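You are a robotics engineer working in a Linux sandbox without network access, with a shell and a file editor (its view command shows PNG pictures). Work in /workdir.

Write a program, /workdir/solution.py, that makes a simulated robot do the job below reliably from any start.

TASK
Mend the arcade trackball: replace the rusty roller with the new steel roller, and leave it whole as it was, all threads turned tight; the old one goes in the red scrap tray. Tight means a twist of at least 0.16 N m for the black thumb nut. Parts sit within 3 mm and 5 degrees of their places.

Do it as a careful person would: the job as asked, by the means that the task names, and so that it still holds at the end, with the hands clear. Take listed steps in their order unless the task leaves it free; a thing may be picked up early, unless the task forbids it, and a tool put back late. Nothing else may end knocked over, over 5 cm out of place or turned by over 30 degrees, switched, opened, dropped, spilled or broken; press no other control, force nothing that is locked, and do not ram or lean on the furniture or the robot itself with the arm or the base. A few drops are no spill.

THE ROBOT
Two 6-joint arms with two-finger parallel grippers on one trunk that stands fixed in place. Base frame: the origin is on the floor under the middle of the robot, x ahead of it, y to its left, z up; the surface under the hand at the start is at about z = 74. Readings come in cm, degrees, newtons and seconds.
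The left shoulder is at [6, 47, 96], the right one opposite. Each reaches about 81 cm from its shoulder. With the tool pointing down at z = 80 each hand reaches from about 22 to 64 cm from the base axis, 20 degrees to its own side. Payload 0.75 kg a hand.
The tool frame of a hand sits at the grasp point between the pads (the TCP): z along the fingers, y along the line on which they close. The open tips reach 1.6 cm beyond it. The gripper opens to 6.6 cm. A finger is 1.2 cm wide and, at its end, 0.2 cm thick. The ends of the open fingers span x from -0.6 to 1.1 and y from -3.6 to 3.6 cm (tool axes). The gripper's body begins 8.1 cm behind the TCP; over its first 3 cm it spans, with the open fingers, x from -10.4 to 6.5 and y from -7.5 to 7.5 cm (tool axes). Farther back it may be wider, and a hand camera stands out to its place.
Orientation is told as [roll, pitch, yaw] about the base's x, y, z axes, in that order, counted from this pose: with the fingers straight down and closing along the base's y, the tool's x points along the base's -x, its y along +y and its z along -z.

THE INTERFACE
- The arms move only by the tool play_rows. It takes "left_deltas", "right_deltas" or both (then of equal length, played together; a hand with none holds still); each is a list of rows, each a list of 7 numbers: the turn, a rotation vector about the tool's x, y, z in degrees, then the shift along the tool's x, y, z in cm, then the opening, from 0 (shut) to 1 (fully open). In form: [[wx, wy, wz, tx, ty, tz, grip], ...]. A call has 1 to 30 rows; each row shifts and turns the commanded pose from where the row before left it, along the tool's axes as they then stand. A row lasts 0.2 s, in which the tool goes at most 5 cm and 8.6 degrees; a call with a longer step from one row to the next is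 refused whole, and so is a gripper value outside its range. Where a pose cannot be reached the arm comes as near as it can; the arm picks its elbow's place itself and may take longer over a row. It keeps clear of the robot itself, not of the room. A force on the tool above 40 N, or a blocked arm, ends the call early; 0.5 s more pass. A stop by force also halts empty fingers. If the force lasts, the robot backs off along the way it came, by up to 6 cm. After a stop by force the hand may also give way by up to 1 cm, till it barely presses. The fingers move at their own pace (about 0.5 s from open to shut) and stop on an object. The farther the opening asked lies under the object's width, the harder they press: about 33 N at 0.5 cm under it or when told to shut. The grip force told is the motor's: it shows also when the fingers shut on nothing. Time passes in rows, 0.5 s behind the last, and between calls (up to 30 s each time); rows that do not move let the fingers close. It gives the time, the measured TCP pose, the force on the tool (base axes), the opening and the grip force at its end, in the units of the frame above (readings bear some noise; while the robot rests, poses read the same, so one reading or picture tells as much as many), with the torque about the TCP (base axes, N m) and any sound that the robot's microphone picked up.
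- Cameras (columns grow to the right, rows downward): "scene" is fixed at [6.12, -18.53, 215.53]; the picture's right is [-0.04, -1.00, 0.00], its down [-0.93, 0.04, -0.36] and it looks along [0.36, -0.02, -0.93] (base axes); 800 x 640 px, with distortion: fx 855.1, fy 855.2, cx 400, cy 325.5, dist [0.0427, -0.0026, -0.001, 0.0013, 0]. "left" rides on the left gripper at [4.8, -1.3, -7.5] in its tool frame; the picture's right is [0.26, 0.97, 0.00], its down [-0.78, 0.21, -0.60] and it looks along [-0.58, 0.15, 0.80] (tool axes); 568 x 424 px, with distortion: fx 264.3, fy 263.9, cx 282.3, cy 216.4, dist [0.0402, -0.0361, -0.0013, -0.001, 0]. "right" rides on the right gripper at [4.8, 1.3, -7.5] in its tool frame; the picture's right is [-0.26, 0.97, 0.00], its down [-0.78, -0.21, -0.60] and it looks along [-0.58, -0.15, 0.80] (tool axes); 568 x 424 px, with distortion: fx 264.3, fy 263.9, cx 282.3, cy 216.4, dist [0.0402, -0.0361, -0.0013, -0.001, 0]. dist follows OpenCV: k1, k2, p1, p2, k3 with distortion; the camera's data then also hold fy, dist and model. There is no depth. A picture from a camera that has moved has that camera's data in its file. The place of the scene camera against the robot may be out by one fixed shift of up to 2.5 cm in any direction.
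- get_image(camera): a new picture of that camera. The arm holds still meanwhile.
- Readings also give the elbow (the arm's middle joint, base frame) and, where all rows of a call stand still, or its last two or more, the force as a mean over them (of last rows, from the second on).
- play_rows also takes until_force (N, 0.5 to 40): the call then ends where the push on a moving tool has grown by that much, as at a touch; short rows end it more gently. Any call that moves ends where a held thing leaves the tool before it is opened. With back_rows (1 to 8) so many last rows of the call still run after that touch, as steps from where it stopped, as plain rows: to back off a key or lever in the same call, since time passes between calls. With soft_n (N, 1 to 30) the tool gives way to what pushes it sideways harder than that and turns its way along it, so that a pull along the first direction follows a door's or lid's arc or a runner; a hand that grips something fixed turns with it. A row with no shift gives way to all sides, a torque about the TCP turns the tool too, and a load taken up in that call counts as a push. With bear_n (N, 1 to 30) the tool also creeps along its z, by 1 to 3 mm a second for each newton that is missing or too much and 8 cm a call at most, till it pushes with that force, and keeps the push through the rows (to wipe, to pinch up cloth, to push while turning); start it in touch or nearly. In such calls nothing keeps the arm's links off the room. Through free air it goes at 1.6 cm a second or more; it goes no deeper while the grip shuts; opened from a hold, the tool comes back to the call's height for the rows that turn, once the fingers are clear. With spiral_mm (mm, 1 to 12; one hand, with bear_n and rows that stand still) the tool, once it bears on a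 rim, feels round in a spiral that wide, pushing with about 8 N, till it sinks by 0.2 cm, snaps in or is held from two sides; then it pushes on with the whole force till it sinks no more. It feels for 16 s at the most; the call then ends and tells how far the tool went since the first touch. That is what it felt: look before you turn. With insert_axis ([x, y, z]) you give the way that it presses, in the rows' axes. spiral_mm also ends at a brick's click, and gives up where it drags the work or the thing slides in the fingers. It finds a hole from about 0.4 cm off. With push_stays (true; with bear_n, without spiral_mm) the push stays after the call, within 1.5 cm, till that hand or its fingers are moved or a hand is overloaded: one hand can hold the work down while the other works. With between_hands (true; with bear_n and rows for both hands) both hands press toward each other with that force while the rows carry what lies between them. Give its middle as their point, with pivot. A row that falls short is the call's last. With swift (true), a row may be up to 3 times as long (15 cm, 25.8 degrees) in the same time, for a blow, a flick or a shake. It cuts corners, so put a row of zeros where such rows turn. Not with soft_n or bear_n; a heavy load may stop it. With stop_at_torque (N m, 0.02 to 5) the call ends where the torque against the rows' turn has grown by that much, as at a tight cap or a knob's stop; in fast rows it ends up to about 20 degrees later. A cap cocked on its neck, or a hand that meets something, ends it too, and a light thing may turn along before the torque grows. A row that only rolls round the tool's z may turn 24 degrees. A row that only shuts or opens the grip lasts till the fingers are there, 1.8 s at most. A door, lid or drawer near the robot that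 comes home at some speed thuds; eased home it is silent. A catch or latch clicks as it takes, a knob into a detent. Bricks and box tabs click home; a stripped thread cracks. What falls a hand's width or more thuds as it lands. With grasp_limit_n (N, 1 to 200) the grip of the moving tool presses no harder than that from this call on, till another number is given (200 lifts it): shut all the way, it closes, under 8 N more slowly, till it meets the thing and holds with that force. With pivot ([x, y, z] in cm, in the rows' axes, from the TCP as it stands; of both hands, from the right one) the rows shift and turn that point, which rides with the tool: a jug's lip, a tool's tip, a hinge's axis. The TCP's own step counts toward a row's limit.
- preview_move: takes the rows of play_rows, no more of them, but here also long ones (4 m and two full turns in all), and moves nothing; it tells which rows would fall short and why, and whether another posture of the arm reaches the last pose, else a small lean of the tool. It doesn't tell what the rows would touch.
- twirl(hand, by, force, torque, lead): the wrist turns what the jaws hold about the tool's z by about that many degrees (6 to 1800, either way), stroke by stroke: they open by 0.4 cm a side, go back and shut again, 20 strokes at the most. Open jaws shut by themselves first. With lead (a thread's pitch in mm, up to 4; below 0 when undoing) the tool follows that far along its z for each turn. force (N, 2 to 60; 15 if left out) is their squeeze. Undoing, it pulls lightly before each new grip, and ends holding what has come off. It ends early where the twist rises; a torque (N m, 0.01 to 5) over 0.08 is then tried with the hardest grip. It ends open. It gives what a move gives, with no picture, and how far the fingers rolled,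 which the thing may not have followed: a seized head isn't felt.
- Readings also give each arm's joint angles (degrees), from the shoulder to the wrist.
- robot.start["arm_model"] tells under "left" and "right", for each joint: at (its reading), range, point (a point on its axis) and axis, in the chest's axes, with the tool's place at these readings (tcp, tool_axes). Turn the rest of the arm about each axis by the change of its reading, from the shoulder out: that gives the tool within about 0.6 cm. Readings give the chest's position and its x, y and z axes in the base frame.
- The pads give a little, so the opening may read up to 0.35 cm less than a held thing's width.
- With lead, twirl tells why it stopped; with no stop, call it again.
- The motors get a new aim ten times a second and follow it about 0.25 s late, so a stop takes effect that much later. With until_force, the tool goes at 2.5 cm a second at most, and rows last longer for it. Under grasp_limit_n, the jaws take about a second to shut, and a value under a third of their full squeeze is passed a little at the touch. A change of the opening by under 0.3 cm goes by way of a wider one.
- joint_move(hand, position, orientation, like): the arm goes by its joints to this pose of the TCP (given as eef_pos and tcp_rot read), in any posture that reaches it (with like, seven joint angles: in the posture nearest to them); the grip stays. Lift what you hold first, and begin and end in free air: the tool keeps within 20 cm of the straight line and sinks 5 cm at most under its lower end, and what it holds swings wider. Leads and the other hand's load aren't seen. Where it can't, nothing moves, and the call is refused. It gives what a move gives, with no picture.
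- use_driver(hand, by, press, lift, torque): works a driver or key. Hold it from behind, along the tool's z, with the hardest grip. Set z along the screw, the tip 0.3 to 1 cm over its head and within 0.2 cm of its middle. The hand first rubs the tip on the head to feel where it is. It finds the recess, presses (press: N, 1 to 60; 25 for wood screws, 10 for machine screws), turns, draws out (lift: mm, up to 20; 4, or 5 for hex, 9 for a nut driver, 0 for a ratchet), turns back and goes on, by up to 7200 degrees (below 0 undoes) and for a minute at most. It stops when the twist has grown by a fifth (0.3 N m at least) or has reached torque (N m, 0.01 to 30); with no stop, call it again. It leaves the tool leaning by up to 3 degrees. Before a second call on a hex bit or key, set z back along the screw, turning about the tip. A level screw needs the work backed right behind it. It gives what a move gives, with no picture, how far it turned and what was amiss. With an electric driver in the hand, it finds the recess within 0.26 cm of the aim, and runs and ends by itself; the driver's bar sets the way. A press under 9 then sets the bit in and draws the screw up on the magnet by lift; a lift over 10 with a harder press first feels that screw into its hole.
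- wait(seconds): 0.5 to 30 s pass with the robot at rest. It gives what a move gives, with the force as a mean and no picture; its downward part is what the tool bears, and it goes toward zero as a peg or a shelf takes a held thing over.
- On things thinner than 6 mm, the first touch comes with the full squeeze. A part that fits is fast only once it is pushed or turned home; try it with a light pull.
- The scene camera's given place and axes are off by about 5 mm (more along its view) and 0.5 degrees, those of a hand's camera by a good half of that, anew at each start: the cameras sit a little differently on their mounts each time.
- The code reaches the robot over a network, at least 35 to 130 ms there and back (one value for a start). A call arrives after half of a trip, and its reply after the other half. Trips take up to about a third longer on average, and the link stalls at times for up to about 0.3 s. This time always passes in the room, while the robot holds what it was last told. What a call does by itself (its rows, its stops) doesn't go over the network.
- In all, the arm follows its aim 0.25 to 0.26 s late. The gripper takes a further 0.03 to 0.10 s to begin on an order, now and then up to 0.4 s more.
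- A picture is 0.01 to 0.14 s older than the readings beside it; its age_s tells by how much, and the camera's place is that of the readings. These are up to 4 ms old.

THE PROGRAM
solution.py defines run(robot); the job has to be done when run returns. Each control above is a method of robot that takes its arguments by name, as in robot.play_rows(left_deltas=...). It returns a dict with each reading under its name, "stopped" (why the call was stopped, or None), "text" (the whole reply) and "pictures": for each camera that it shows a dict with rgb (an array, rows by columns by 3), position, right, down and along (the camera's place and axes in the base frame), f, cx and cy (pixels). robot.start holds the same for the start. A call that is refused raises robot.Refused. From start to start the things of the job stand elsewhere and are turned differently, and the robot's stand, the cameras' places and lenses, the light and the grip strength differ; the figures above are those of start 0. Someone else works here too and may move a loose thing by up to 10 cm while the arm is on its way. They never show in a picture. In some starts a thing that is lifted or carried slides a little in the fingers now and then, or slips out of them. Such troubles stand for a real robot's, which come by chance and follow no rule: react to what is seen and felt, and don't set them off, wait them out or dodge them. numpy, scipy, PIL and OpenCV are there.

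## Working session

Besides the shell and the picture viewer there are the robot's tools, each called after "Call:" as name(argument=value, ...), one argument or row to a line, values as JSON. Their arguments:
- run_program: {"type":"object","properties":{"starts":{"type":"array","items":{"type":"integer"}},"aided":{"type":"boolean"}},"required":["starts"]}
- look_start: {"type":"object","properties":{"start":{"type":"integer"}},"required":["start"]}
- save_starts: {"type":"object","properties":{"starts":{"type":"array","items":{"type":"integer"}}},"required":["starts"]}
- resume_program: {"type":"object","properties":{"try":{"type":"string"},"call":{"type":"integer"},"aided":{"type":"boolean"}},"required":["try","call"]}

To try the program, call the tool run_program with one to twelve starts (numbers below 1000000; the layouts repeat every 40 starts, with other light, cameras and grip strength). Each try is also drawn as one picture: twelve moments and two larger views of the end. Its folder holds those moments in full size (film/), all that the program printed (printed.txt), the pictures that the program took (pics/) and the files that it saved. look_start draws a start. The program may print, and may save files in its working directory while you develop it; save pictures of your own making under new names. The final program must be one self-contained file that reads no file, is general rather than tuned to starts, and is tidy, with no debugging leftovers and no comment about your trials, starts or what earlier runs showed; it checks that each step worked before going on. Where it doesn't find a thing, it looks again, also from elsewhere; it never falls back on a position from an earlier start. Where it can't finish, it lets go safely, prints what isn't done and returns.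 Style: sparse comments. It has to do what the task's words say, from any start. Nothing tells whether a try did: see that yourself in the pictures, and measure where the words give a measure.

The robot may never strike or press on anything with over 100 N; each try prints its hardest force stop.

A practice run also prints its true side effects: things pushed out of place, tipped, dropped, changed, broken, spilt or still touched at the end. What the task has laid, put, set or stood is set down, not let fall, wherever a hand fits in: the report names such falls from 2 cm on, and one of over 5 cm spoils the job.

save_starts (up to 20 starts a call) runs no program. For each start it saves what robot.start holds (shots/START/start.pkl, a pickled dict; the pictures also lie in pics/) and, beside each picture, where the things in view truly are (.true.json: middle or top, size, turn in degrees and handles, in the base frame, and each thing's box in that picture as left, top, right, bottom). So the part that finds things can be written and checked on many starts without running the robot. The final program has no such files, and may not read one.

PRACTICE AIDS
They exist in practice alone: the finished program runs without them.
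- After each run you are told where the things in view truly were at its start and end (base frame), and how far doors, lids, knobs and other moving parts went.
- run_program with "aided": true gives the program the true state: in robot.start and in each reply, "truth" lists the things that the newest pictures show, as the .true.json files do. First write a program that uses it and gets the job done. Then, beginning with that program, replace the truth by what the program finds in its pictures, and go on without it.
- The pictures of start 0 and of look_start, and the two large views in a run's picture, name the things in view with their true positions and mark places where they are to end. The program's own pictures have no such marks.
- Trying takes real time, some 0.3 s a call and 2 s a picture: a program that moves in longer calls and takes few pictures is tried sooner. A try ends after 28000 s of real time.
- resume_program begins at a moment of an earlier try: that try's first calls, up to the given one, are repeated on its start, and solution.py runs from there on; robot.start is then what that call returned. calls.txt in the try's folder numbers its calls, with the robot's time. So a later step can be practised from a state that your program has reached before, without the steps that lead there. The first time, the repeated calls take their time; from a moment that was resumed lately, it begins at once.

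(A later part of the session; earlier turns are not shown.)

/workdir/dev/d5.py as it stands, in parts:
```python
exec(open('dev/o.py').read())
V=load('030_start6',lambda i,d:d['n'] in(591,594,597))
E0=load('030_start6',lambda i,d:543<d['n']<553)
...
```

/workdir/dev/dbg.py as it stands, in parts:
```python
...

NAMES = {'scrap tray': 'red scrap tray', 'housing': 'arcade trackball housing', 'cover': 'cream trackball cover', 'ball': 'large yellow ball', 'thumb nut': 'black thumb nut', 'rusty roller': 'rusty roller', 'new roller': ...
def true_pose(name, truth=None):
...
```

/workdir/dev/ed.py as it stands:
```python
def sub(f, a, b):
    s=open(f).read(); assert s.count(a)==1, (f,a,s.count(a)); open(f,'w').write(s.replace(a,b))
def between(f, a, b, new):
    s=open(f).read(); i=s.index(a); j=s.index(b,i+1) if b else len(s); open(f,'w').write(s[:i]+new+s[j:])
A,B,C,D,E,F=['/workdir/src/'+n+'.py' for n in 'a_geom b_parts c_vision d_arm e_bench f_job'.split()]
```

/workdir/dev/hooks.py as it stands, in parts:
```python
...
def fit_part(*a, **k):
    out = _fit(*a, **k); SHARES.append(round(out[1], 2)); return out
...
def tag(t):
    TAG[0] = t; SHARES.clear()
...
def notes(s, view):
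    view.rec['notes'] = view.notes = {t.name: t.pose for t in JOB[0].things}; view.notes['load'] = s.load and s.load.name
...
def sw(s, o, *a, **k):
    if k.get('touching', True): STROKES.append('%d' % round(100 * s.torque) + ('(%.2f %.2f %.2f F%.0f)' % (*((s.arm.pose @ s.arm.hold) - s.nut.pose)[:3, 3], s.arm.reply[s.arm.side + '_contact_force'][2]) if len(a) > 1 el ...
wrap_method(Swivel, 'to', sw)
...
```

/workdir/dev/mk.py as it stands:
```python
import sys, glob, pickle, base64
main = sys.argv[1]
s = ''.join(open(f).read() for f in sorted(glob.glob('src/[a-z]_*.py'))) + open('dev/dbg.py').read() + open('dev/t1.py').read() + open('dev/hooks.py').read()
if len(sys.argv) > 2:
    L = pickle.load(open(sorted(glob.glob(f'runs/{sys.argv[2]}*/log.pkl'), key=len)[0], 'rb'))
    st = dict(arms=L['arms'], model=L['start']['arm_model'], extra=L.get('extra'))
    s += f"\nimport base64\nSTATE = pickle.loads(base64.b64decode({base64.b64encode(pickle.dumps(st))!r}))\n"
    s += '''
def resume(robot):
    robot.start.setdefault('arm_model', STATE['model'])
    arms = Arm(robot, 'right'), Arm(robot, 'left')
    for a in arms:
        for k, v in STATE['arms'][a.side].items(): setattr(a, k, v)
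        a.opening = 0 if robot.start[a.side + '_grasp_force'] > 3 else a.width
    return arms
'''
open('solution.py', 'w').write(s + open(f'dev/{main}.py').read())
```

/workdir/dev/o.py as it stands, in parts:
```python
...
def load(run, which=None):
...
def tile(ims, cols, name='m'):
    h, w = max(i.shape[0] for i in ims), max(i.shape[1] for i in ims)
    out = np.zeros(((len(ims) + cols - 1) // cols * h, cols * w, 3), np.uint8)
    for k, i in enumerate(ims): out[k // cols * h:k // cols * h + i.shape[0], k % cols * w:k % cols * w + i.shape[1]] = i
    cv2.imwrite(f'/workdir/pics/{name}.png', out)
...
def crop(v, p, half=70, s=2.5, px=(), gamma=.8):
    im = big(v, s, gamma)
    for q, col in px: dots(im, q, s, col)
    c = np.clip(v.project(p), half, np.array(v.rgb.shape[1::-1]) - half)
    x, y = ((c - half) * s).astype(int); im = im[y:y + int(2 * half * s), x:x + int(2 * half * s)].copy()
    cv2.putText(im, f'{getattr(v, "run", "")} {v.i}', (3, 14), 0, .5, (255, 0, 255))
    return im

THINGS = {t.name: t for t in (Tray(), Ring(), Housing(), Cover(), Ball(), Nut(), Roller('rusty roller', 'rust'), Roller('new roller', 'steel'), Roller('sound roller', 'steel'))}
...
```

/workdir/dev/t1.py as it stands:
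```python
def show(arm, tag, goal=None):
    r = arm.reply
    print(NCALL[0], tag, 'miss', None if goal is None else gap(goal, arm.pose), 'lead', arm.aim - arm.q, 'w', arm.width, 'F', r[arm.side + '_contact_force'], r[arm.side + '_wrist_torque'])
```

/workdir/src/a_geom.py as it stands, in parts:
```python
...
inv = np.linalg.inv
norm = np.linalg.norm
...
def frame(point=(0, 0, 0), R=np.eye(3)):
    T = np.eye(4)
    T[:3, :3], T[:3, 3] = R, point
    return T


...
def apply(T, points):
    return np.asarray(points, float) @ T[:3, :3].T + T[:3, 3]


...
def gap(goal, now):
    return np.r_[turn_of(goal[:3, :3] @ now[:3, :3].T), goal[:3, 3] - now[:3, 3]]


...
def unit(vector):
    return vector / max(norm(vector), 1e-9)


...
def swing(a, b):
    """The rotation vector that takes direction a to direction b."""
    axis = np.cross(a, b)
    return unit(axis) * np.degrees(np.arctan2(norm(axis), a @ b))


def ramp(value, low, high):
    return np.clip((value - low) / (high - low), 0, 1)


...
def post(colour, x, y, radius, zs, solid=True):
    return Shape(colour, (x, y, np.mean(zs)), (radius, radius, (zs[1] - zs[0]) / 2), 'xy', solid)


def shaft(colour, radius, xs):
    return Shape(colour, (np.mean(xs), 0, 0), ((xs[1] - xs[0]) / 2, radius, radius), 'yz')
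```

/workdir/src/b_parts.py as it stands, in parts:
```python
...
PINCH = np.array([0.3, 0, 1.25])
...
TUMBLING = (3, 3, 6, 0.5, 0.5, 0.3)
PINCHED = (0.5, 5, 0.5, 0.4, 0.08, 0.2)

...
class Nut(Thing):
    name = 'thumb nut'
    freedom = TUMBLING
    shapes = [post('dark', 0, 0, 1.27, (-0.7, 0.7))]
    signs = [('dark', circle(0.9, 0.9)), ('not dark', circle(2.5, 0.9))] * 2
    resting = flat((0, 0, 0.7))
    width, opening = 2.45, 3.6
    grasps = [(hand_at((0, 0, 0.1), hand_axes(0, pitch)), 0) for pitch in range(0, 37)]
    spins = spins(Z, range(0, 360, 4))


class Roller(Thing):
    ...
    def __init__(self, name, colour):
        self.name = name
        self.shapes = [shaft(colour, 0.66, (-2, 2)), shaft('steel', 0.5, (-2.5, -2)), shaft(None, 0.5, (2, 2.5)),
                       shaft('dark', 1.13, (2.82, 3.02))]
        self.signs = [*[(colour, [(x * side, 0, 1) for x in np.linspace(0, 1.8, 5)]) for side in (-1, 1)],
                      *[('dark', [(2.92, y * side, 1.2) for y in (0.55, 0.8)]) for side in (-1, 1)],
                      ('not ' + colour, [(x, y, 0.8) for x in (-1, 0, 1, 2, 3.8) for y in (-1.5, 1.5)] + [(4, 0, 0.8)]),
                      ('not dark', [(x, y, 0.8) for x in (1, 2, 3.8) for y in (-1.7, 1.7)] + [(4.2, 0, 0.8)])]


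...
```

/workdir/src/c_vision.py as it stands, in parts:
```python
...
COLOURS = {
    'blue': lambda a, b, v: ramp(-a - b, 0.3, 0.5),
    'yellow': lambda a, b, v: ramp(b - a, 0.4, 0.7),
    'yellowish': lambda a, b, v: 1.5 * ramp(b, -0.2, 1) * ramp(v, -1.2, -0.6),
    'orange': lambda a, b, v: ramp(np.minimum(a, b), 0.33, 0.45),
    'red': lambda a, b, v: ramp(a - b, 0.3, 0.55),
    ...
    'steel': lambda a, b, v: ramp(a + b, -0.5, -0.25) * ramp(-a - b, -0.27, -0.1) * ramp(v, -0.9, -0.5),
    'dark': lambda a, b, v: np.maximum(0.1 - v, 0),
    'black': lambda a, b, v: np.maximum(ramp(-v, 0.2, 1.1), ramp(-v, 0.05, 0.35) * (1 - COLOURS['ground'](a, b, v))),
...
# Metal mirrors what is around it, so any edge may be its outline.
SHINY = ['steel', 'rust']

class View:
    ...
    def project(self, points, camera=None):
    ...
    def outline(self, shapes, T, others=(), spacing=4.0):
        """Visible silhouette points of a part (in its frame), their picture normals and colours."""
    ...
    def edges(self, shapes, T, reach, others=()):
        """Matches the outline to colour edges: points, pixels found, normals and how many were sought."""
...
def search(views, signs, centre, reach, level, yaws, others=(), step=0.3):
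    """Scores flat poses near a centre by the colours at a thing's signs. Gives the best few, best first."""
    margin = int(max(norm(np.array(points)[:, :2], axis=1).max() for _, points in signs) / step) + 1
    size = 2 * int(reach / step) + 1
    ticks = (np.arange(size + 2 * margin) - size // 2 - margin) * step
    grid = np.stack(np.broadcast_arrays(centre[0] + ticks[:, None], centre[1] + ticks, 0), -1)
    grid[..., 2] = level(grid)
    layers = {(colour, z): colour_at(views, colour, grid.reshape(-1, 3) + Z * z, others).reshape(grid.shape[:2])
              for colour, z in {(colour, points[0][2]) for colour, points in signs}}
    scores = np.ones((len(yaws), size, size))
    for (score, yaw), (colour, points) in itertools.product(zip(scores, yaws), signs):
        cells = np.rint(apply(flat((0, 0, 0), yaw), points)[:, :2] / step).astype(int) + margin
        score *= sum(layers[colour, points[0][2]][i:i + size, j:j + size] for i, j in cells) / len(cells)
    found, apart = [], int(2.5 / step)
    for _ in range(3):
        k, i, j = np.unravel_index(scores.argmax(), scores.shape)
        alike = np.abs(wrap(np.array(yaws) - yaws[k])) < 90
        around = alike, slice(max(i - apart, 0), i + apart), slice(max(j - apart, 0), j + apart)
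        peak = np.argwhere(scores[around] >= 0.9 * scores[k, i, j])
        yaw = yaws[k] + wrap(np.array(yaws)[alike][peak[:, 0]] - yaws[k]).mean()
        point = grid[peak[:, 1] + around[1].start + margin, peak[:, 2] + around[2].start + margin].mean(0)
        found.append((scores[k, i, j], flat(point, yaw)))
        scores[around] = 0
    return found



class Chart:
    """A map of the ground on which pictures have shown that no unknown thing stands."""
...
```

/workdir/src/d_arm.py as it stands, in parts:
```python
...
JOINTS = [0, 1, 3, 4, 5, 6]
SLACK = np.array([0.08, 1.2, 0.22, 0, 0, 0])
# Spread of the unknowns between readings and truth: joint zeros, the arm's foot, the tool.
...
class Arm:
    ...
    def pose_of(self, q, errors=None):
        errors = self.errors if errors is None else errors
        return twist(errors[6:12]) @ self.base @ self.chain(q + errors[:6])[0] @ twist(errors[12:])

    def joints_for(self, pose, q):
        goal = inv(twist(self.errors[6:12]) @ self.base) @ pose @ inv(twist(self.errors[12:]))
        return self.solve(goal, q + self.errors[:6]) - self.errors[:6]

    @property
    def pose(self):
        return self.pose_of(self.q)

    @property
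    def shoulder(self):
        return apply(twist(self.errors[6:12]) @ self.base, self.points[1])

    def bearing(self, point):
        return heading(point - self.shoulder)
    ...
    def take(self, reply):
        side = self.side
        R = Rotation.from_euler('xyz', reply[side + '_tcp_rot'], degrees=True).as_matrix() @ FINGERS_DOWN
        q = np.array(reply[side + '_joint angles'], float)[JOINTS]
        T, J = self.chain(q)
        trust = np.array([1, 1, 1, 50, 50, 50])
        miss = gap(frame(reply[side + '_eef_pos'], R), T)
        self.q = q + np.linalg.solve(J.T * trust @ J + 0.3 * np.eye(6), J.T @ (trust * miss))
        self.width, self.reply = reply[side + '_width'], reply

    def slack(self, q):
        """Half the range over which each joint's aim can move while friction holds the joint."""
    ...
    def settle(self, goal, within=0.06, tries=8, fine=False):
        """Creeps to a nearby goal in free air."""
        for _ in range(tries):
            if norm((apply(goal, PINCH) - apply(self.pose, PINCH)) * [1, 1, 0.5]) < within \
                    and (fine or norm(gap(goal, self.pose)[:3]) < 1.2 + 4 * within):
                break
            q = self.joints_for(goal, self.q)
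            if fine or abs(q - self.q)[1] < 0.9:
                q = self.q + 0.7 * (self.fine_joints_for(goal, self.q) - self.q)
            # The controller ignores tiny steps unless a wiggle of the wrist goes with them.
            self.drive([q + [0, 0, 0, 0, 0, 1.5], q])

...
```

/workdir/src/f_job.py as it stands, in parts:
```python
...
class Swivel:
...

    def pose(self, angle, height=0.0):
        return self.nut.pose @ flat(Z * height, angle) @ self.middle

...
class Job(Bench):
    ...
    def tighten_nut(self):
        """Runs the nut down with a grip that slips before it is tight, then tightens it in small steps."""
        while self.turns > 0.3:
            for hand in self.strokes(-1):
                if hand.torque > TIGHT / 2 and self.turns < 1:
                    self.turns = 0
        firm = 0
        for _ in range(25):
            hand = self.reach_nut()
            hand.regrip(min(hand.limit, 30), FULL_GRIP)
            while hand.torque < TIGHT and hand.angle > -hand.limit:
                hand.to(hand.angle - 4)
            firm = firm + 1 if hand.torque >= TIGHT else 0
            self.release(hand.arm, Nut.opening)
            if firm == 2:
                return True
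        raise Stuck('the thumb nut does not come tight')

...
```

```bash
cd /workdir && cat runs/031_start0/printed.txt | cut -c1-220 | head -150
```

```text
30 cal right 0.86
58 cal left 0.87
67   inspect scrap tray 0.83 0.83 0.83 0.83 0.45 0.05 0.39 0.00 (array([ 1.49, 31.09, -0.  ]), 'err[-0.01  0.09 -0.  ] y0 t0/0')
77   inspect ball rest 0.78 0.76 0.76 0.75 0.06 0.02 0.07 0.03 (array([  8.96, -18.53,   0.  ]), 'err[-0.04 -0.13  0.  ] t0/')
86   inspect new roller 0.87 0.65 0.86 0.85 0.39 0.29 (array([  0.99, -24.14,   0.87]), 'err[-0.03 -0.08 -0.01] y-1 t6/9')
Done: find the parts
89     track cover 0.86 0.85 err[-0.07  0.02 -0.01] y-0 t0/0
96     track cover 0.88 0.89 err[-0.09  0.03 -0.01] y-0 t0/0
131   twist -4 2 -2 -3 -3 turns 1.17 Fz 0.7 nut[-0.05 -0.1   0.09] y-34 t0 cover[0.   0.05 0.1 ]
136     track cover 0.85 0.85 err[-0.04 -0.03 -0.01] y0 t0/0
141     track cover 0.86 0.86 err[-0.03 -0.04 -0.01] y0 t0/0
173   twist -2 -3 -2 -2 1 turns 2.33 Fz -0.1 nut[0.05 0.   0.19] y24 t0 cover[0.   0.05 0.1 ]
178     track cover 0.84 0.86 err[-0.    0.01 -0.01] y0 t0/0
185     track cover 0.92 0.93 err[-0.02 -0.01 -0.01] y0 t0/0
218   twist -3 -4 -5 -2 2 turns 3.50 Fz 3.6 nut[0.05 0.   0.29] y77 t0 cover[0.   0.05 0.1 ]
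223     track cover 0.82 0.82 err[ 0.03 -0.01 -0.01] y0 t0/0
230     track cover 0.86 0.88 err[-0.01  0.   -0.01] y0 t0/0
269   twist 0 -1 -6 -6 -5 turns 4.67 Fz 0.2 nut[0.05 0.   0.49] y127 t0 cover[0.   0.05 0.1 ]
274     track cover 0.83 0.83 err[ 0.03 -0.03 -0.01] y0 t0/0
281     track cover 0.89 0.88 err[-0.03 -0.   -0.01] y0 t0/0
315   twist -3 -2 -3 -1 -2 turns 5.83 Fz 0.2 nut[0.05 0.   0.59] y-179 t2 cover[0.   0.05 0.1 ]
321   pull True gap 1.35->1.75 share 0.86 0.82 z 9.18->9.60 F 1->-1 nut[0.15 0.   0.99] y-179 t1 cover[0.   0.05 0.1 ]
324     hold thumb nut 1.00 [-0.03  7.13  0.02 -0.42 -0.1   0.42] err[ 0.39 -0.02 -0.3 ] t7/2
332     hold thumb nut 1.00 [-0.03 -0.1   0.01 -0.02 -0.    0.03] err[ 0.39  0.01 -0.28] t0/8
339   release thumb nut w2.38 F[-1.8, -0.2, 1.6] tz-0.01 [  5.99 -10.97   0.8 ]
350   inspect thumb nut 0.74 0.23 0.73 0.29 0.08 0.08 0.47 0.23 (array([  5.63, -10.98,   0.69]), 'err[ 0.03 -0.08 -0.01] t5/0')
Done: take off the thumb nut
350   choose cover right ['1', '1'] ['1', '1']
353     track cover 0.90 0.90 err[-0.02 -0.03 -0.01] y0 t0/0
360     track cover 0.98 0.99 err[-0.   -0.01 -0.01] y0 t0/0
365   picked cover w0.9 F[3.2, 2.3, -2.9] tz0.03 lean 0 roll -32
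368     hold cover 0.91 [-0.09  0.14  0.01  0.02 -0.03  0.03] err[-0.   -0.07 -0.01] y0 t0/0
372     hold cover 0.92 [-0.    0.07  0.02  0.   -0.   -0.  ] err[-0.01 -0.07  0.  ] y-0 t0/0
376   release cover w0.9 F[0.2, 1.2, 1.2] tz0.0 [-16.97  -0.     2.01]
387   inspect cover 0.68 0.68 0.68 0.68 0.64 0.38 (array([-16.96,   0.01,   1.89]), 'err[-0.01  0.01 -0.02] y0 t0/0')
Done: take off the cover
387   choose ball right ['0', '0'] ['0', '0']
390     track ball 0.96 0.97 err[-0.02 -0.04  0.  ] t0/1
394     track ball 0.91 0.92 err[-0.02 -0.05  0.  ] t0/1
399   picked ball w5.57 F[3.0, 2.1, -4.1] tz0.01 lean 0 roll 3
402     hold ball 0.97 [-0.    0.19 -0.    0.02  0.    0.02] err[0.02 0.01 0.1 ] t0/1
408     hold ball 0.97 [-0.    0.25  0.01  0.   -0.    0.  ] err[ 0.   -0.03  0.05] t0/1
413   release ball w5.57 F[3.0, 0.2, 3.4] tz0.02 [  8.96 -18.59   3.19]
424   inspect ball 1.00 1.00 1.00 1.00 0.05 0.04 0.02 0.02 (array([  9.01, -18.51,   3.06]), 'err[ 0.01 -0.01 -0.04] t0/3')
424     track ball rest 0.00 0.00 err[-0.04 -0.13  0.  ] t0/
Done: take out the ball
433   inspect housing 0.81 0.81 0.81 0.39 0.06 0.06 0.13 0.12 (array([0.11, 0.03, 0.  ]), 'err[-0.04 -0.07  0.  ] y0 t0/0')
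433   choose rusty roller right ['1', '7'] ['1', '1']
436     track rusty roller 0.63 0.63 err[0.04 0.01 0.  ] y0 t0/7
440     track rusty roller 0.57 0.57 err[0.01 0.01 0.  ] y1 t0/7
445   picked rusty roller w1.25 F[-1.5, 0.0, -3.3] tz-0.01 lean 0 roll 54
448     hold rusty roller 0.93 [-0.   -0.86  0.17  0.03  0.02 -0.37] err[-0.14 -0.05  0.34] y-0 t4/5
459     hold rusty roller 0.87 [ 0.01 -0.37 -0.1   0.02  0.03 -0.12] err[-0.09 -0.07  0.49] y0 t4/6
472   release rusty roller w1.28 F[4.7, 7.7, 12.8] tz-0.07 [-13.89  14.23   0.5 ]
484   inspect rusty roller 0.79 0.53 0.75 0.47 0.25 0.12 0.46 0.38 (array([-13.8 ,  14.21,   0.01]), 'err[-0.    0.01 -0.07] y-1 t6/9')
484   choose rusty roller left ['5', '3'] ['2', '3']
488     track rusty roller 0.64 0.63 err[-0.14  0.02 -0.07] y-0 t6/9
495     track rusty roller 0.63 0.65 err[-0.15  0.05 -0.07] y-0 t6/9
501   picked rusty roller w1.28 F[3.5, -4.7, -2.8] tz0.02 lean 1 roll 146
504     hold rusty roller 0.65 [-0.02 -0.91 -0.13  0.09 -0.04 -0.24] err[-0.06  0.08  0.05] y0 t5/10
504     track scrap tray 0.57 0.57 err[-0.06  0.13 -0.  ] y1 t0/0
512     hold rusty roller 0.61 [ 0.02  0.4   0.12  0.01  0.02 -0.04] err[-0.04  0.05  0.1 ] y0 t5/9
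512     track scrap tray 0.52 0.51 err[-0.08  0.15 -0.  ] y1 t0/0
515   release rusty roller w1.28 F[-3.5, 2.8, 2.5] tz0.03 [ 1.35 31.11  1.42]
526   inspect rusty roller 0.65 0.63 0.66 0.61 (array([ 1.42, 31.12,  1.21]), 'err[ 0.02  0.12 -0.06] y0 t6/9')
526     track scrap tray 0.81 0.81 err[-0.03  0.08 -0.  ] y0 t0/0
Done: put the rusty roller in the scrap tray
536   inspect housing 0.84 0.84 0.84 0.40 0.05 0.05 0.07 0.06 (array([0.11, 0.02, 0.  ]), 'err[-0.04 -0.08  0.  ] y0 t0/0')
536   choose new roller right ['9', '12'] ['9', '1']
539     track new roller 0.78 0.75 err[-0.06 -0.09 -0.01] y-1 t6/9
547     track new roller 0.62 0.67 err[-0.04 -0.06 -0.01] y-1 t6/9
553   picked new roller w1.28 F[1.7, 0.7, -3.4] tz-0.03 lean 2 roll 111
556     hold new roller 0.80 [-0.05 -0.99 -0.35  0.02  0.04 -0.32] err[-0.05 -0.08  0.29] y-0 t-0/8
556     track housing 0.82 0.81 err[-0.06 -0.09  0.  ] y0 t0/0
566     hold new roller 0.76 [-0.01 -0.12 -0.31 -0.    0.01  0.05] err[-0.11  0.01  0.26] y0 t0/3
566     track housing 0.67 0.67 err[-0.06 -0.1   0.  ] y0 t0/0
575   release new roller w1.28 F[-2.6, -1.8, 9.9] tz0.06 [-2.42 -1.51  2.55]
586   inspect new roller 0.59 0.60 0.34 0.31 0.28 0.30 0.36 0.36 (array([-2.39, -1.46,  2.27]), 'err[ 0.01  0.04 -0.03] y-1 t-0/7')
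586     track housing 0.84 0.84 err[-0.06 -0.08  0.  ] y0 t0/0
Done: seat the new roller
595   inspect housing 0.83 0.83 0.83 0.40 0.77 0.46 0.07 0.06 (array([0.11, 0.01, 0.  ]), 'err[-0.04 -0.09  0.  ] y0 t0/0')
595   choose ball right ['0', '0'] ['0', '0']
598     track ball 1.00 1.00 err[ 0.01  0.01 -0.04] t0/3
609     track ball 0.93 0.95 err[ 0.02 -0.05 -0.04] t0/3
614   picked ball w5.57 F[-0.5, -0.4, -4.3] tz0.0 lean 0 roll 4
617     hold ball 0.80 [ 0.04  0.04 -0.03 -0.05  0.04  0.02] err[ 0.02 -0.04 -0.03] t1/4
617     track housing 0.99 0.98 err[-0.03 -0.07  0.  ] y0 t0/0
628     hold ball 0.95 [ 0.01  0.36 -0.02  0.03  0.01 -0.07] err[-0.02 -0.04  0.11] t1/4
628     track housing 0.94 0.93 err[-0.09 -0.06  0.  ] y0 t0/0
635   release ball w5.57 F[-0.6, -0.5, 3.7] tz0.01 [0.14 0.1  4.87]
646   inspect ball 0.98 0.99 0.98 0.56 0.14 0.07 0.12 0.12 (array([0.08, 0.04, 4.74]), 'err[-0.02 -0.06 -0.06] t0/4')
646     track housing 0.90 0.89 err[-0.04 -0.09  0.  ] y0 t0/0
Done: seat the ball
655   inspect housing 0.82 0.82 0.82 0.38 0.05 0.05 0.06 0.04 (array([0.11, 0.03, 0.  ]), 'err[-0.04 -0.07  0.  ] y0 t0/0')
655   choose cover right ['1', '1'] ['1', '1']
658     track cover 0.77 0.76 err[ 0.01 -0.   -0.02] y0 t0/0
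665     track cover 0.81 0.80 err[-0.02  0.01 -0.02] y1 t0/0
672   picked cover w0.9 F[-0.5, -0.7, -4.6] tz0.0 lean 1 roll -45
675     hold cover 0.93 [-0.03  0.13  0.18 -0.    0.03 -0.03] err[-0.04  0.   -0.02] y-0 t1/1
686     hold cover 0.96 [ 0.12  0.06  0.06 -0.    0.    0.01] err[-0.05 -0.03  0.01] y0 t1/1
692   release cover w0.9 F[1.4, 0.9, 4.2] tz-0.04 [0.03 0.01 6.52]
```

```bash
cd /workdir && cat > dev/n1.py <<'EOF'
exec(open('dev/o.py').read())
def nutshapes(r=1.27, hole=0.31, col='black'):
    return [post(None, 0, 0, 1.27, (-0.7, 0.68)), post(col, 0, 0, r, (0.69, 0.7), solid=False), post('dark', 0, 0, hole, (0.69, 0.7), solid=False)]
ims=[]
for run in ('030_start6','030_start5'):
    V = load(run, lambda i,d: 'nut' in d['tag'])
    print(run, [(v.i, v.tag, v.notes['load']) for v in V])
    for v in V:
        N = true_pose('thumb nut', v.truth)
        if N is None: continue
        S = nutshapes()
        others=[(THINGS[n].shapes, T) for n, T in v.notes.items() if n not in ('load','thumb nut') and T is not None]
        P, sh = fit_part([v], S, N, (0.5,0.5,0.5,0.5,0.5,0.3), others, (8,5,3,2))
        print(v.i, v.tag, v.notes['load'], (P-N)[:3,3], '%.2f'%sh, v.truth['black thumb nut']['tilt'], 'dist %.1f'%norm(v.T[:3,3]-N[:3,3]), 'along %.2f'%((P-N)[:3,3]@unit(N[:3,3]-v.T[:3,3])))
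        if len(ims)<24: ims.append(crop(v, N[:3,3], 55, 2.3, [(v.project(apply(P, v.outline(S,P,others)[0])), (0,0,255)), (v.edges(S,P,3,others)[1], (0,255,0))], .6))
tile(ims[:24], 6)
EOF
python3 dev/n1.py
```

```text
030_start6 [(28, 'reach thumb nut', None), (29, 'reach thumb nut', None), (30, 'reach thumb nut', None), (31, 'reach thumb nut', None), (32, 'reach thumb nut', None), (33, 'reach thumb nut', None), (34, 'reach thumb nut', None), (35, 'reach thumb nut', None), (36, 'reach thumb nut', None), (37, 'reach thumb nut', None), (38, 'reach thumb nut', None), (39, 'reach thumb nut', None), (40, 'reach thumb nut', None), (41, 'reach thumb nut', None), (42, 'reach thumb nut', None), (43, 'reach thumb nut', None), (44, 'hover thumb nut', 'thumb nut'), (45, 'hover thumb nut', 'thumb nut'), (46, 'inspect thumb nut', None), (47, 'inspect thumb nut', None), (48, 'inspect thumb nut', None)]
28 reach thumb nut None [ 0.01 -0.   -0.  ] 0.63 0 dist 13.8 along 0.01
29 reach thumb nut None [ 0.   -0.01 -0.04] 0.64 0 dist 11.2 along 0.04
30 reach thumb nut None [-0.   -0.03  0.07] 0.68 0 dist 14.4 along -0.07
31 reach thumb nut None [ 0.04 -0.06 -0.01] 0.64 0 dist 11.1 along 0.02
32 reach thumb nut None [0.03 0.03 0.04] 0.68 0 dist 14.3 along -0.03
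33 reach thumb nut None [0.04 0.02 0.01] 0.64 0 dist 11.1 along 0.01
34 reach thumb nut None [ 0.04 -0.05  0.03] 0.68 0 dist 14.5 along -0.02
35 reach thumb nut None [ 0.04 -0.03  0.06] 0.65 0 dist 11.3 along -0.05
36 reach thumb nut None [-0.03 -0.03 -0.01] 0.72 0 dist 14.5 along -0.00
37 reach thumb nut None [-0.01 -0.01 -0.07] 0.66 0 dist 11.1 along 0.06
38 reach thumb nut None [ 0.05 -0.04  0.03] 0.70 0 dist 14.7 along -0.02
39 reach thumb nut None [ 0.06 -0.06  0.04] 0.64 0 dist 11.2 along -0.02
40 reach thumb nut None [0.01 0.04 0.09] 0.70 0 dist 14.5 along -0.08
41 reach thumb nut None [0.02 0.03 0.04] 0.67 0 dist 11.3 along -0.02
42 reach thumb nut None [ 0.03 -0.05  0.09] 0.68 0 dist 14.6 along -0.08
43 reach thumb nut None [ 0.03 -0.04  0.01] 0.67 0 dist 11.2 along 0.00
44 hover thumb nut thumb nut [ 0.02 -0.01 -0.07] 0.68 1 dist 9.7 along 0.07
45 hover thumb nut thumb nut [-0.07 -0.03  0.11] 0.60 5 dist 9.7 along -0.14
46 inspect thumb nut None [-0.05 -0.15  0.28] 0.69 0 dist 14.3 along -0.31
47 inspect thumb nut None [-0.07 -0.06  0.12] 0.74 0 dist 17.3 along -0.13
48 inspect thumb nut None [-0.04  0.02  0.08] 0.76 0 dist 14.3 along -0.09
030_start5 [(28, 'reach thumb nut', None), (29, 'reach thumb nut', None), (30, 'reach thumb nut', None), (31, 'reach thumb nut', None), (32, 'reach thumb nut', None), (33, 'reach thumb nut', None), (34, 'reach thumb nut', None), (35, 'reach thumb nut', None), (36, 'reach thumb nut', None), (37, 'reach thumb nut', None), (38, 'reach thumb nut', None), (39, 'reach thumb nut', None)]
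28 reach thumb nut None [ 0.02 -0.01 -0.04] 0.69 0 dist 14.2 along 0.04
29 reach thumb nut None [ 0.    0.02 -0.04] 0.67 0 dist 11.2 along 0.04
30 reach thumb nut None [-0.01  0.   -0.03] 0.67 0 dist 14.5 along 0.02
31 reach thumb nut None [-0.    0.02 -0.03] 0.67 0 dist 11.3 along 0.03
32 reach thumb nut None [-0.03  0.02  0.02] 0.72 0 dist 14.4 along -0.03
33 reach thumb nut None [-0.05  0.   -0.  ] 0.68 0 dist 11.2 along -0.02
34 reach thumb nut None [ 0.07  0.03 -0.04] 0.70 0 dist 14.4 along 0.07
35 reach thumb nut None [0.04 0.01 0.01] 0.66 0 dist 11.1 along 0.02
36 reach thumb nut None [-0.01 -0.08  0.01] 0.72 0 dist 14.5 along -0.04
37 reach thumb nut None [-0.04 -0.08  0.03] 0.65 0 dist 11.2 along -0.07
38 reach thumb nut None [ 0.01 -0.04  0.02] 0.70 0 dist 14.4 along -0.02
39 reach thumb nut None [-0.03 -0.05  0.03] 0.67 0 dist 11.2 along -0.06
```

View /workdir/pics/m.png

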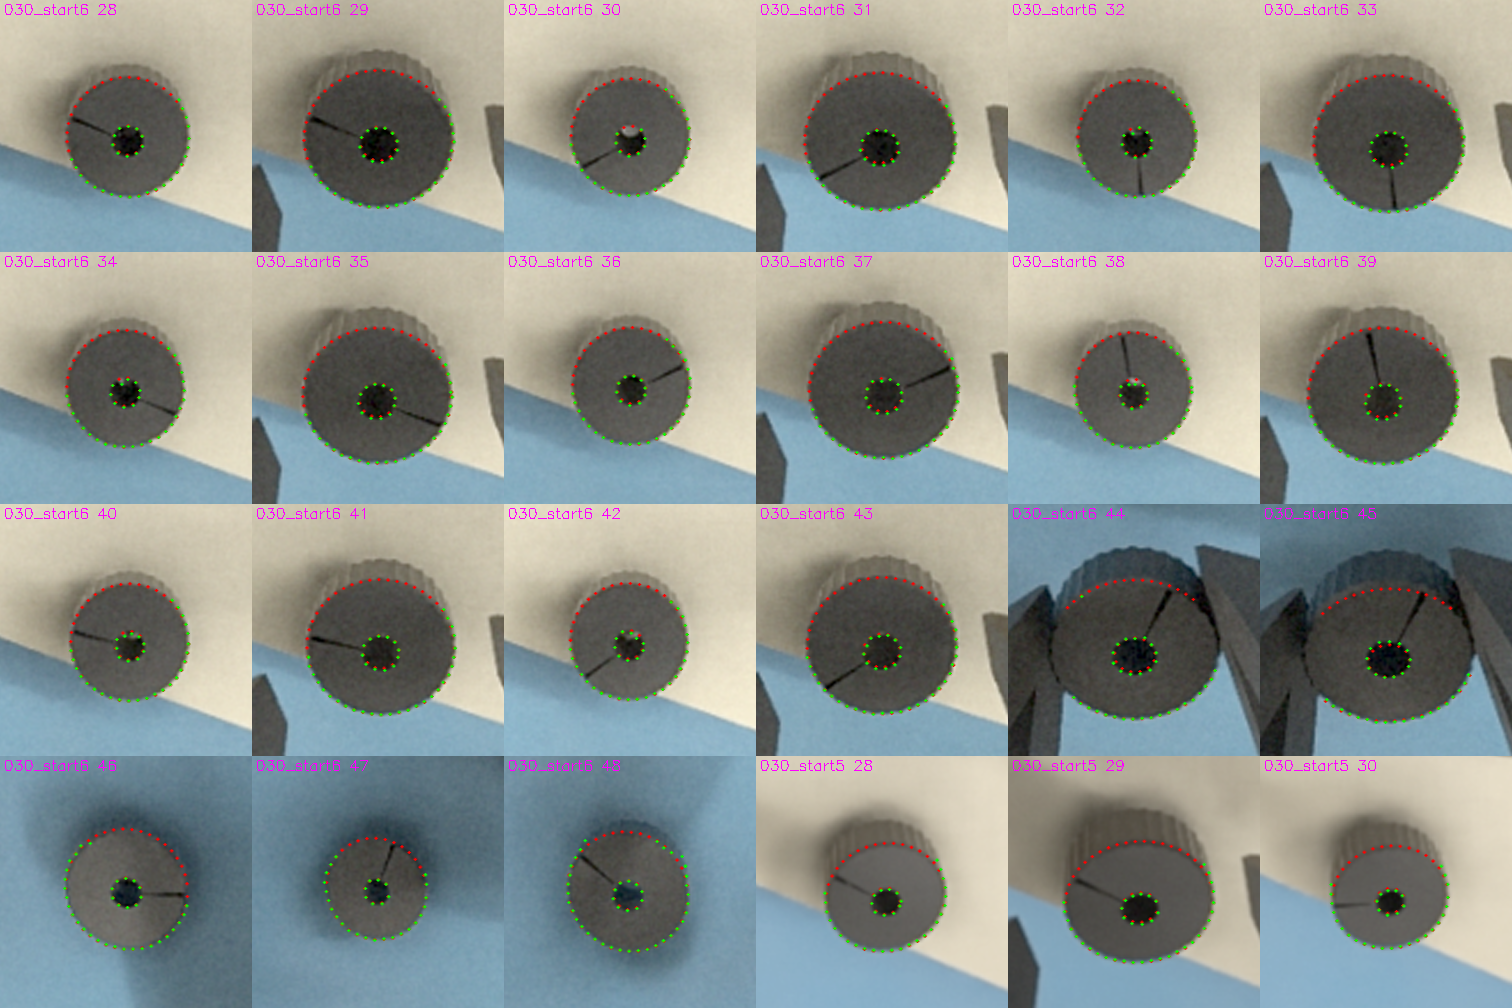

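```bash
cd /workdir && cat > dev/n1.py <<'EOF'
exec(open('dev/o.py').read())
COLOURS['grey'] = lambda a, b, v: ramp(a + b, -0.6, -0.2) * ramp(-v, 0, 0.8)
SHINY.append('grey')
def nutshapes(r=1.27, hole=0.31, col='grey'):
    return [post(None, 0, 0, 1.27, (-0.7, 0.68)), post(col, 0, 0, r, (0.69, 0.7), solid=False), post('dark', 0, 0, hole, (0.69, 0.7), solid=False)]
ims=[]
V = load('030_start6', lambda i,d: 'nut' in d['tag']) + load('030_start5', lambda i,d: 'nut' in d['tag'])
for r,hole in ((1.27,.31),(1.28,.29),(1.3,.28),(1.26,.28)):
    out=[]
    for v in V:
        N = true_pose('thumb nut', v.truth)
        S = nutshapes(r,hole)
        others=[(THINGS[n].shapes, T) for n, T in v.notes.items() if n not in ('load','thumb nut') and T is not None]
        P, sh = fit_part([v], S, N, (3,3,0.5,0.5,0.5,0.3), others, (8,5,3,2))
        out.append([*(P-N)[:3,3], sh, (P-N)[:3,3]@unit(N[:3,3]-v.T[:3,3]), *swing(Z,P[:3,2])[:2]])
        if r==1.28:
            if v.tag[0]!='r': print(v.i, v.tag, np.array(out[-1]), v.truth['black thumb nut']['tilt'])
            if len(ims)<24: ims.append(crop(v, N[:3,3], 55, 2.3, [(v.project(apply(P, v.outline(S,P,others)[0])), (0,0,255)), (v.edges(S,P,3,others)[1], (0,255,0))], .6))
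    print(r,hole,np.mean(out,0),np.std(out,0))
tile(ims[12:24], 6)
EOF
python3 dev/n1.py
```

```text
1.27 0.31 [-0.01 -0.03  0.05  0.92 -0.05 -0.44  0.47] [0.04 0.04 0.06 0.07 0.07 0.86 1.09]
44 hover thumb nut [-0.05 -0.04 -0.    0.81 -0.03  0.4   0.22] 1
45 hover thumb nut [-0.11 -0.03  0.12  0.72 -0.16  2.   -3.18] 5
46 inspect thumb nut [-0.04 -0.1   0.14  0.9  -0.17 -0.16  1.83] 0
47 inspect thumb nut [-0.05 -0.07  0.04  0.93 -0.05 -0.37  0.58] 0
48 inspect thumb nut [-0.03  0.01  0.03  0.92 -0.04  0.8  -0.23] 0
1.28 0.29 [ 0.02 -0.01 -0.02  0.89  0.02 -0.56  0.44] [0.04 0.04 0.06 0.06 0.07 1.04 1.  ]
1.3 0.28 [ 0.07  0.01 -0.15  0.86  0.17 -0.46  0.36] [0.05 0.04 0.06 0.08 0.07 0.87 0.75]
1.26 0.28 [-0.05 -0.04  0.12  0.88 -0.14 -0.43  0.16] [0.04 0.04 0.06 0.07 0.07 1.05 0.99]
```

View /workdir/pics/m.png

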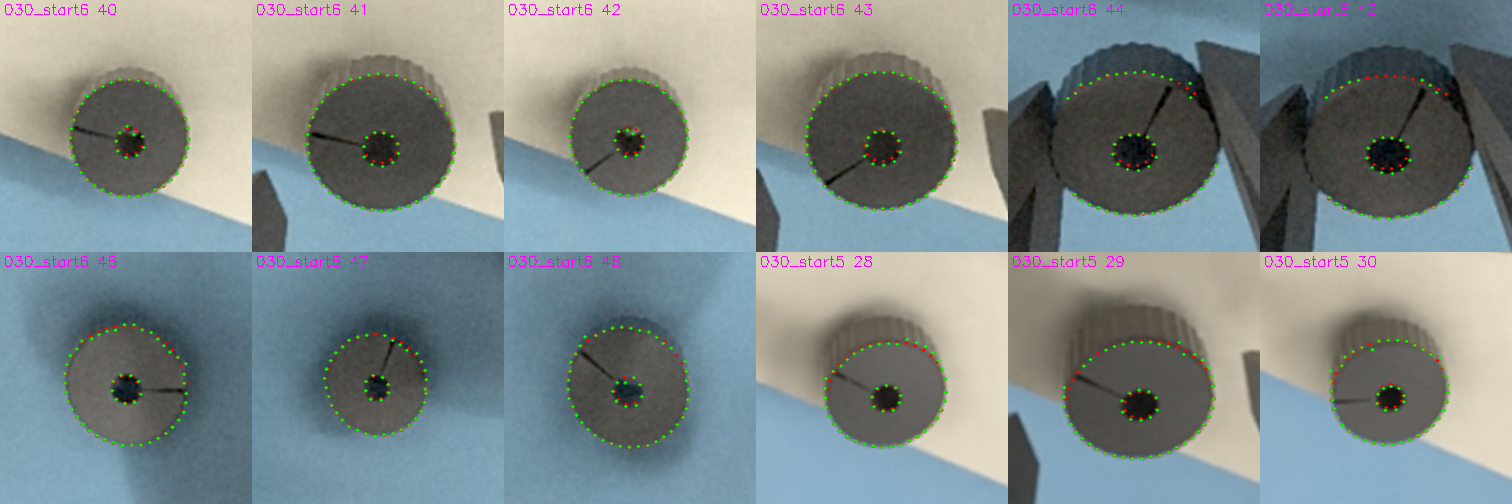

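```bash
cd /workdir && cat > dev/n2.py <<'EOF'
exec(open('dev/o.py').read())
def shapes(colour, r, wr, wx, L):
    return [shaft(colour, r, (-L, L)), shaft('steel', 0.5, (-2.5, -2)), shaft(None, 0.5, (2, 2.5)), shaft('dark', wr, (wx-.1, wx+.1))]
V = load('030_start6', lambda i,d: 'roller' in d['tag'])
print([(v.i,v.tag) for v in V])
ims=[]
for par in ((.66,1.13,2.92,2),(.68,1.13,2.92,2),(.7,1.13,2.92,2),(.68,1.16,2.92,2),(.68,1.16,2.97,2),(.68,1.16,3.0,2),(.7,1.18,3.0,2)):
    out=[]
    for v in V:
        name = ' '.join(v.tag.split()[1:])
        N = true_pose(name, v.truth)
        if N is None: continue
        g = v.notes[name] if v.notes[name] is not None and v.tag[0]=='h' else N
        g = frame(N[:3,3], g[:3,:3])
        S = shapes('rust' if 'rusty' in name else 'steel', *par)
        others=[(THINGS[n].shapes, T) for n, T in v.notes.items() if n not in ('load',name) and T is not None]
        P, sh = fit_part([v], S, g, (2,2,2,0.5,0.5,0.5), others, (8,5,3,2))
        out.append([*(inv(g)@P)[:3,3], sh, (P-N)[:3,3]@unit(N[:3,3]-v.T[:3,3])/norm(N[:3,3]-v.T[:3,3])*10, v.tag[0]=='h'])
        if par==(.68,1.16,2.97,2) and v.tag[0]=='h':
            print(v.i, v.tag, np.array(out[-1]))
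            ims.append(crop(v, N[:3,3], 130, 1.9, [(v.project(apply(P, v.outline(S,P,others)[0])), (0,0,255)), (v.edges(S,P,3,others)[1], (0,255,0))], .6))
    out=np.array(out); h=out[:,-1]>0
    print(par,'hand',np.mean(out[h],0)[:-1],'ground',np.mean(out[~h],0)[:-1],np.std(out[~h],0)[:-1])
tile(ims, 3)
EOF
python3 dev/n2.py
```

```text
[(25, 'inspect new roller'), (26, 'inspect new roller'), (27, 'inspect new roller'), (66, 'reach rusty roller'), (67, 'reach rusty roller'), (68, 'hover rusty roller'), (69, 'hover rusty roller'), (70, 'inspect rusty roller'), (71, 'inspect rusty roller'), (72, 'inspect rusty roller'), (73, 'reach rusty roller'), (74, 'reach rusty roller'), (75, 'hover rusty roller'), (76, 'hover rusty roller'), (77, 'inspect rusty roller'), (78, 'inspect rusty roller'), (79, 'inspect rusty roller'), (83, 'reach new roller'), (84, 'reach new roller'), (85, 'hover new roller'), (86, 'hover new roller'), (87, 'inspect new roller'), (88, 'inspect new roller'), (89, 'inspect new roller'), (97, 'inspect new roller'), (98, 'inspect new roller'), (99, 'inspect new roller'), (100, 'reach new roller'), (104, 'inspect new roller'), (105, 'inspect new roller'), (106, 'inspect new roller'), (107, 'reach new roller'), (108, 'reach new roller'), (112, 'inspect new roller'), (113, 'inspect new roller'), (114, 'inspect new roller'), (115, 'reach new roller'), (116, 'reach new roller'), (120, 'inspect new roller'), (121, 'inspect new roller'), (122, 'inspect new roller'), (123, 'reach new roller'), (127, 'inspect new roller'), (128, 'inspect new roller'), (129, 'inspect new roller'), (137, 'inspect new roller'), (138, 'inspect new roller'), (139, 'inspect new roller'), (140, 'inspect new roller'), (141, 'inspect new roller'), (142, 'inspect new roller'), (143, 'inspect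 new roller'), (144, 'inspect new roller'), (145, 'inspect new roller'), (153, 'inspect new roller'), (154, 'inspect new roller'), (155, 'inspect new roller'), (156, 'inspect new roller'), (157, 'inspect new roller'), (158, 'inspect new roller'), (159, 'inspect new roller'), (160, 'inspect new roller'), (161, 'inspect new roller')]
(0.66, 1.13, 2.92, 2) hand [-0.   -0.04  0.17  0.65 -0.15] ground [ 0.03  0.02  0.07  0.64 -0.04] [0.09 0.07 0.31 0.28 0.23]
(0.68, 1.13, 2.92, 2) hand [-0.01 -0.05  0.15  0.66 -0.12] ground [ 0.03  0.04 -0.02  0.66  0.02] [0.1  0.09 0.25 0.28 0.19]
(0.7, 1.13, 2.92, 2) hand [-0.02 -0.04  0.11  0.64 -0.09] ground [ 0.04  0.04 -0.1   0.64  0.09] [0.13 0.11 0.31 0.29 0.24]
(0.68, 1.16, 2.92, 2) hand [-0.03 -0.04  0.12  0.72 -0.08] ground [ 0.03  0.04 -0.03  0.66  0.03] [0.1  0.09 0.25 0.29 0.19]
68 hover rusty roller [-0.09  0.06  0.1   0.68 -0.02  1.  ]
69 hover rusty roller [-0.04 -0.02  0.06  0.66 -0.02  1.  ]
75 hover rusty roller [-0.14 -0.12  0.08  0.7   0.02  1.  ]
76 hover rusty roller [-0.12 -0.08  0.05  0.65  0.03  1.  ]
85 hover new roller [-0.06 -0.    0.09  0.68 -0.05  1.  ]
86 hover new roller [-0.05 -0.06  0.09  0.76 -0.06  1.  ]
(0.68, 1.16, 2.97, 2) hand [-0.09 -0.04  0.08  0.69 -0.02] ground [ 0.02  0.04 -0.06  0.66  0.06] [0.11 0.1  0.27 0.29 0.2 ]
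(0.68, 1.16, 3.0, 2) hand [-0.12 -0.03  0.05  0.67  0.04] ground [ 0.01  0.04 -0.07  0.65  0.07] [0.12 0.1  0.28 0.29 0.21]
(0.7, 1.18, 3.0, 2) hand [-0.15 -0.03 -0.02  0.71  0.11] ground [ 0.02  0.05 -0.16  0.64  0.13] [0.15 0.12 0.32 0.29 0.25]
```

View /workdir/pics/m.png

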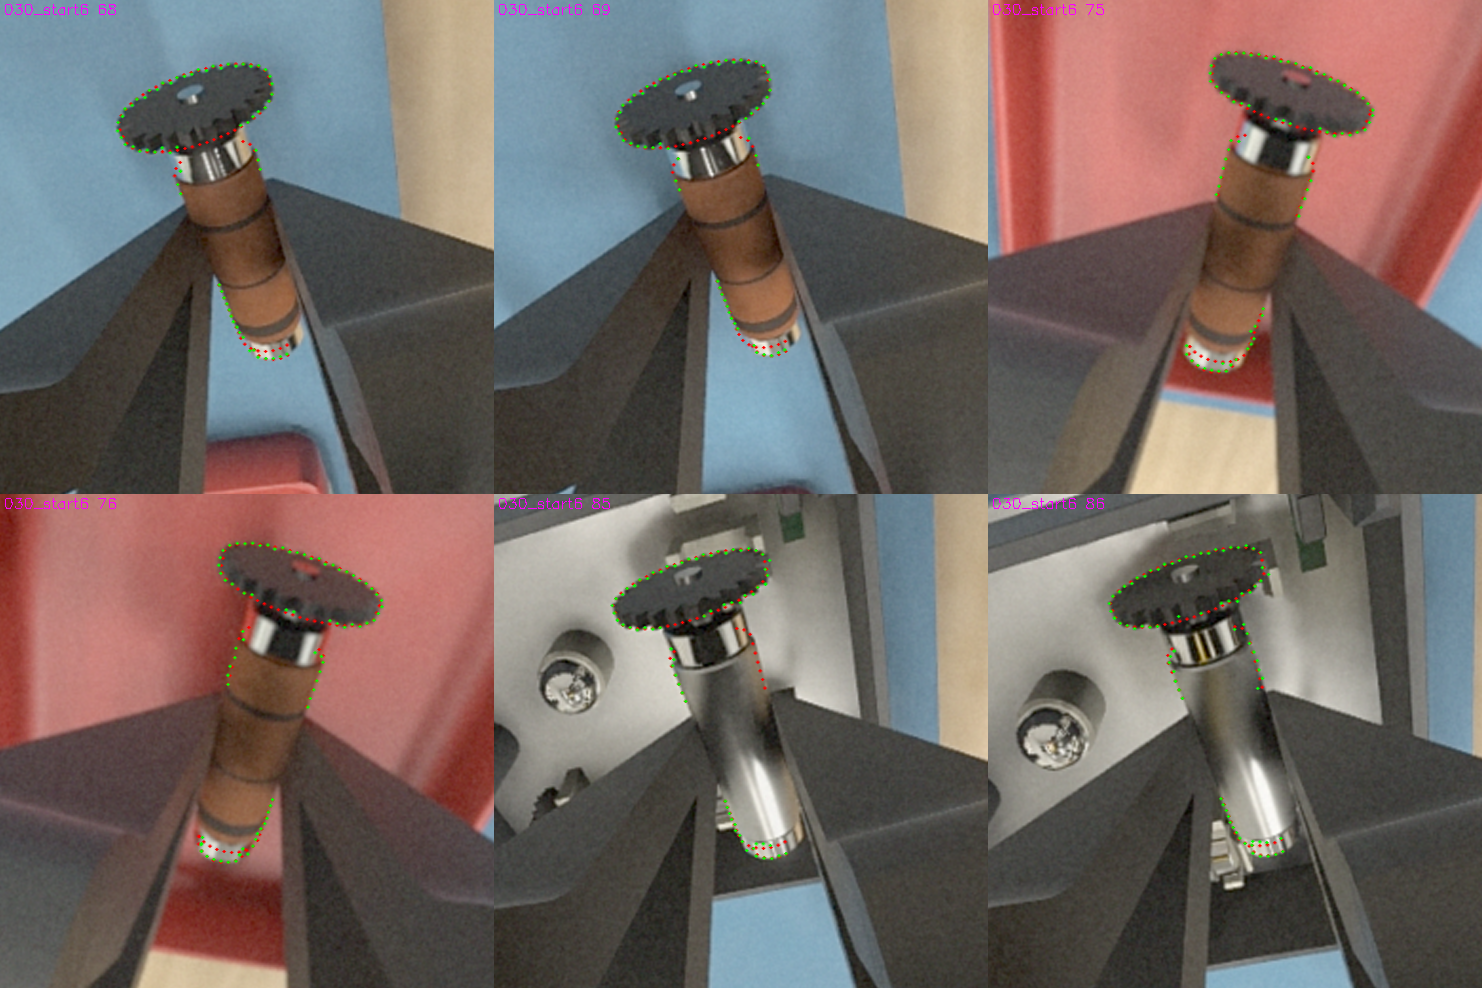

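```bash
cd /workdir && cat > /tmp/e.py <<'EOF'
exec(open('dev/ed.py').read())
sub(B, "PINCHED = (0.5, 5, 0.5, 0.4, 0.08, 0.2)", "PINCHED = (0.5, 3, 0.5, 0.4, 0.08, 0.04)")
sub(B, "    shapes = [post('dark', 0, 0, 1.27, (-0.7, 0.7))]\n",
"""    shapes = [post(None, 0, 0, 1.27, (-0.7, 0.68)), post('grey', 0, 0, 1.278, (0.69, 0.7), solid=False),
              post('dark', 0, 0, 0.32, (0.69, 0.7), solid=False)]
""")
sub(B, "shaft(colour, 0.66, (-2, 2))", "shaft(colour, 0.68, (-2, 2))")
sub(B, "shaft('dark', 1.13, (2.82, 3.02))", "shaft('dark', 1.17, (2.83, 3.03))")
sub(C, "    'dark': lambda", "    'grey': lambda a, b, v: ramp(a + b, -0.6, -0.2) * ramp(-v, 0, 0.8),\n    'dark': lambda")
sub(C, "SHINY = ['steel', 'rust']", "SHINY = ['steel', 'rust', 'grey']")
sub(C, "    return found\n\n\n\nclass Chart", "    return found\n\n\nclass Chart")
sub(D, "SLACK = np.array", "TOUCH = 7\nSLACK = np.array")
sub(D, "        self.width, self.reply = reply[side + '_width'], reply\n",
"""        self.width, self.reply = reply[side + '_width'], reply
        self.support, self.torque = reply[side + '_contact_force'][2], reply[side + '_wrist_torque'][2]
""")
between(D, '        """Creeps to a nearby goal in free air."""', "            q = self.joints_for(goal, self.q)",
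'''        """Creeps to a nearby goal, unless something bears the hand."""
        for _ in range(tries):
            near = norm((apply(goal, PINCH) - apply(self.pose, PINCH)) * [1, 1, 0.5]) < within
            aligned = fine or norm(gap(goal, self.pose)[:3]) < 1.2 + 4 * within
            if near and aligned or self.support > TOUCH:
                break
''')
between(F, "    @property\n    def torque", "    def pose(self, angle", "")
s=open(F).read().replace('hand.torque','hand.arm.torque'); open(F,'w').write(s)
sub('dev/hooks.py', 's.torque', 's.arm.torque')
EOF
python3 /tmp/e.py && python3 dev/mk.py m20 && python3 -c "import solution"
```

```text
(no output)
```

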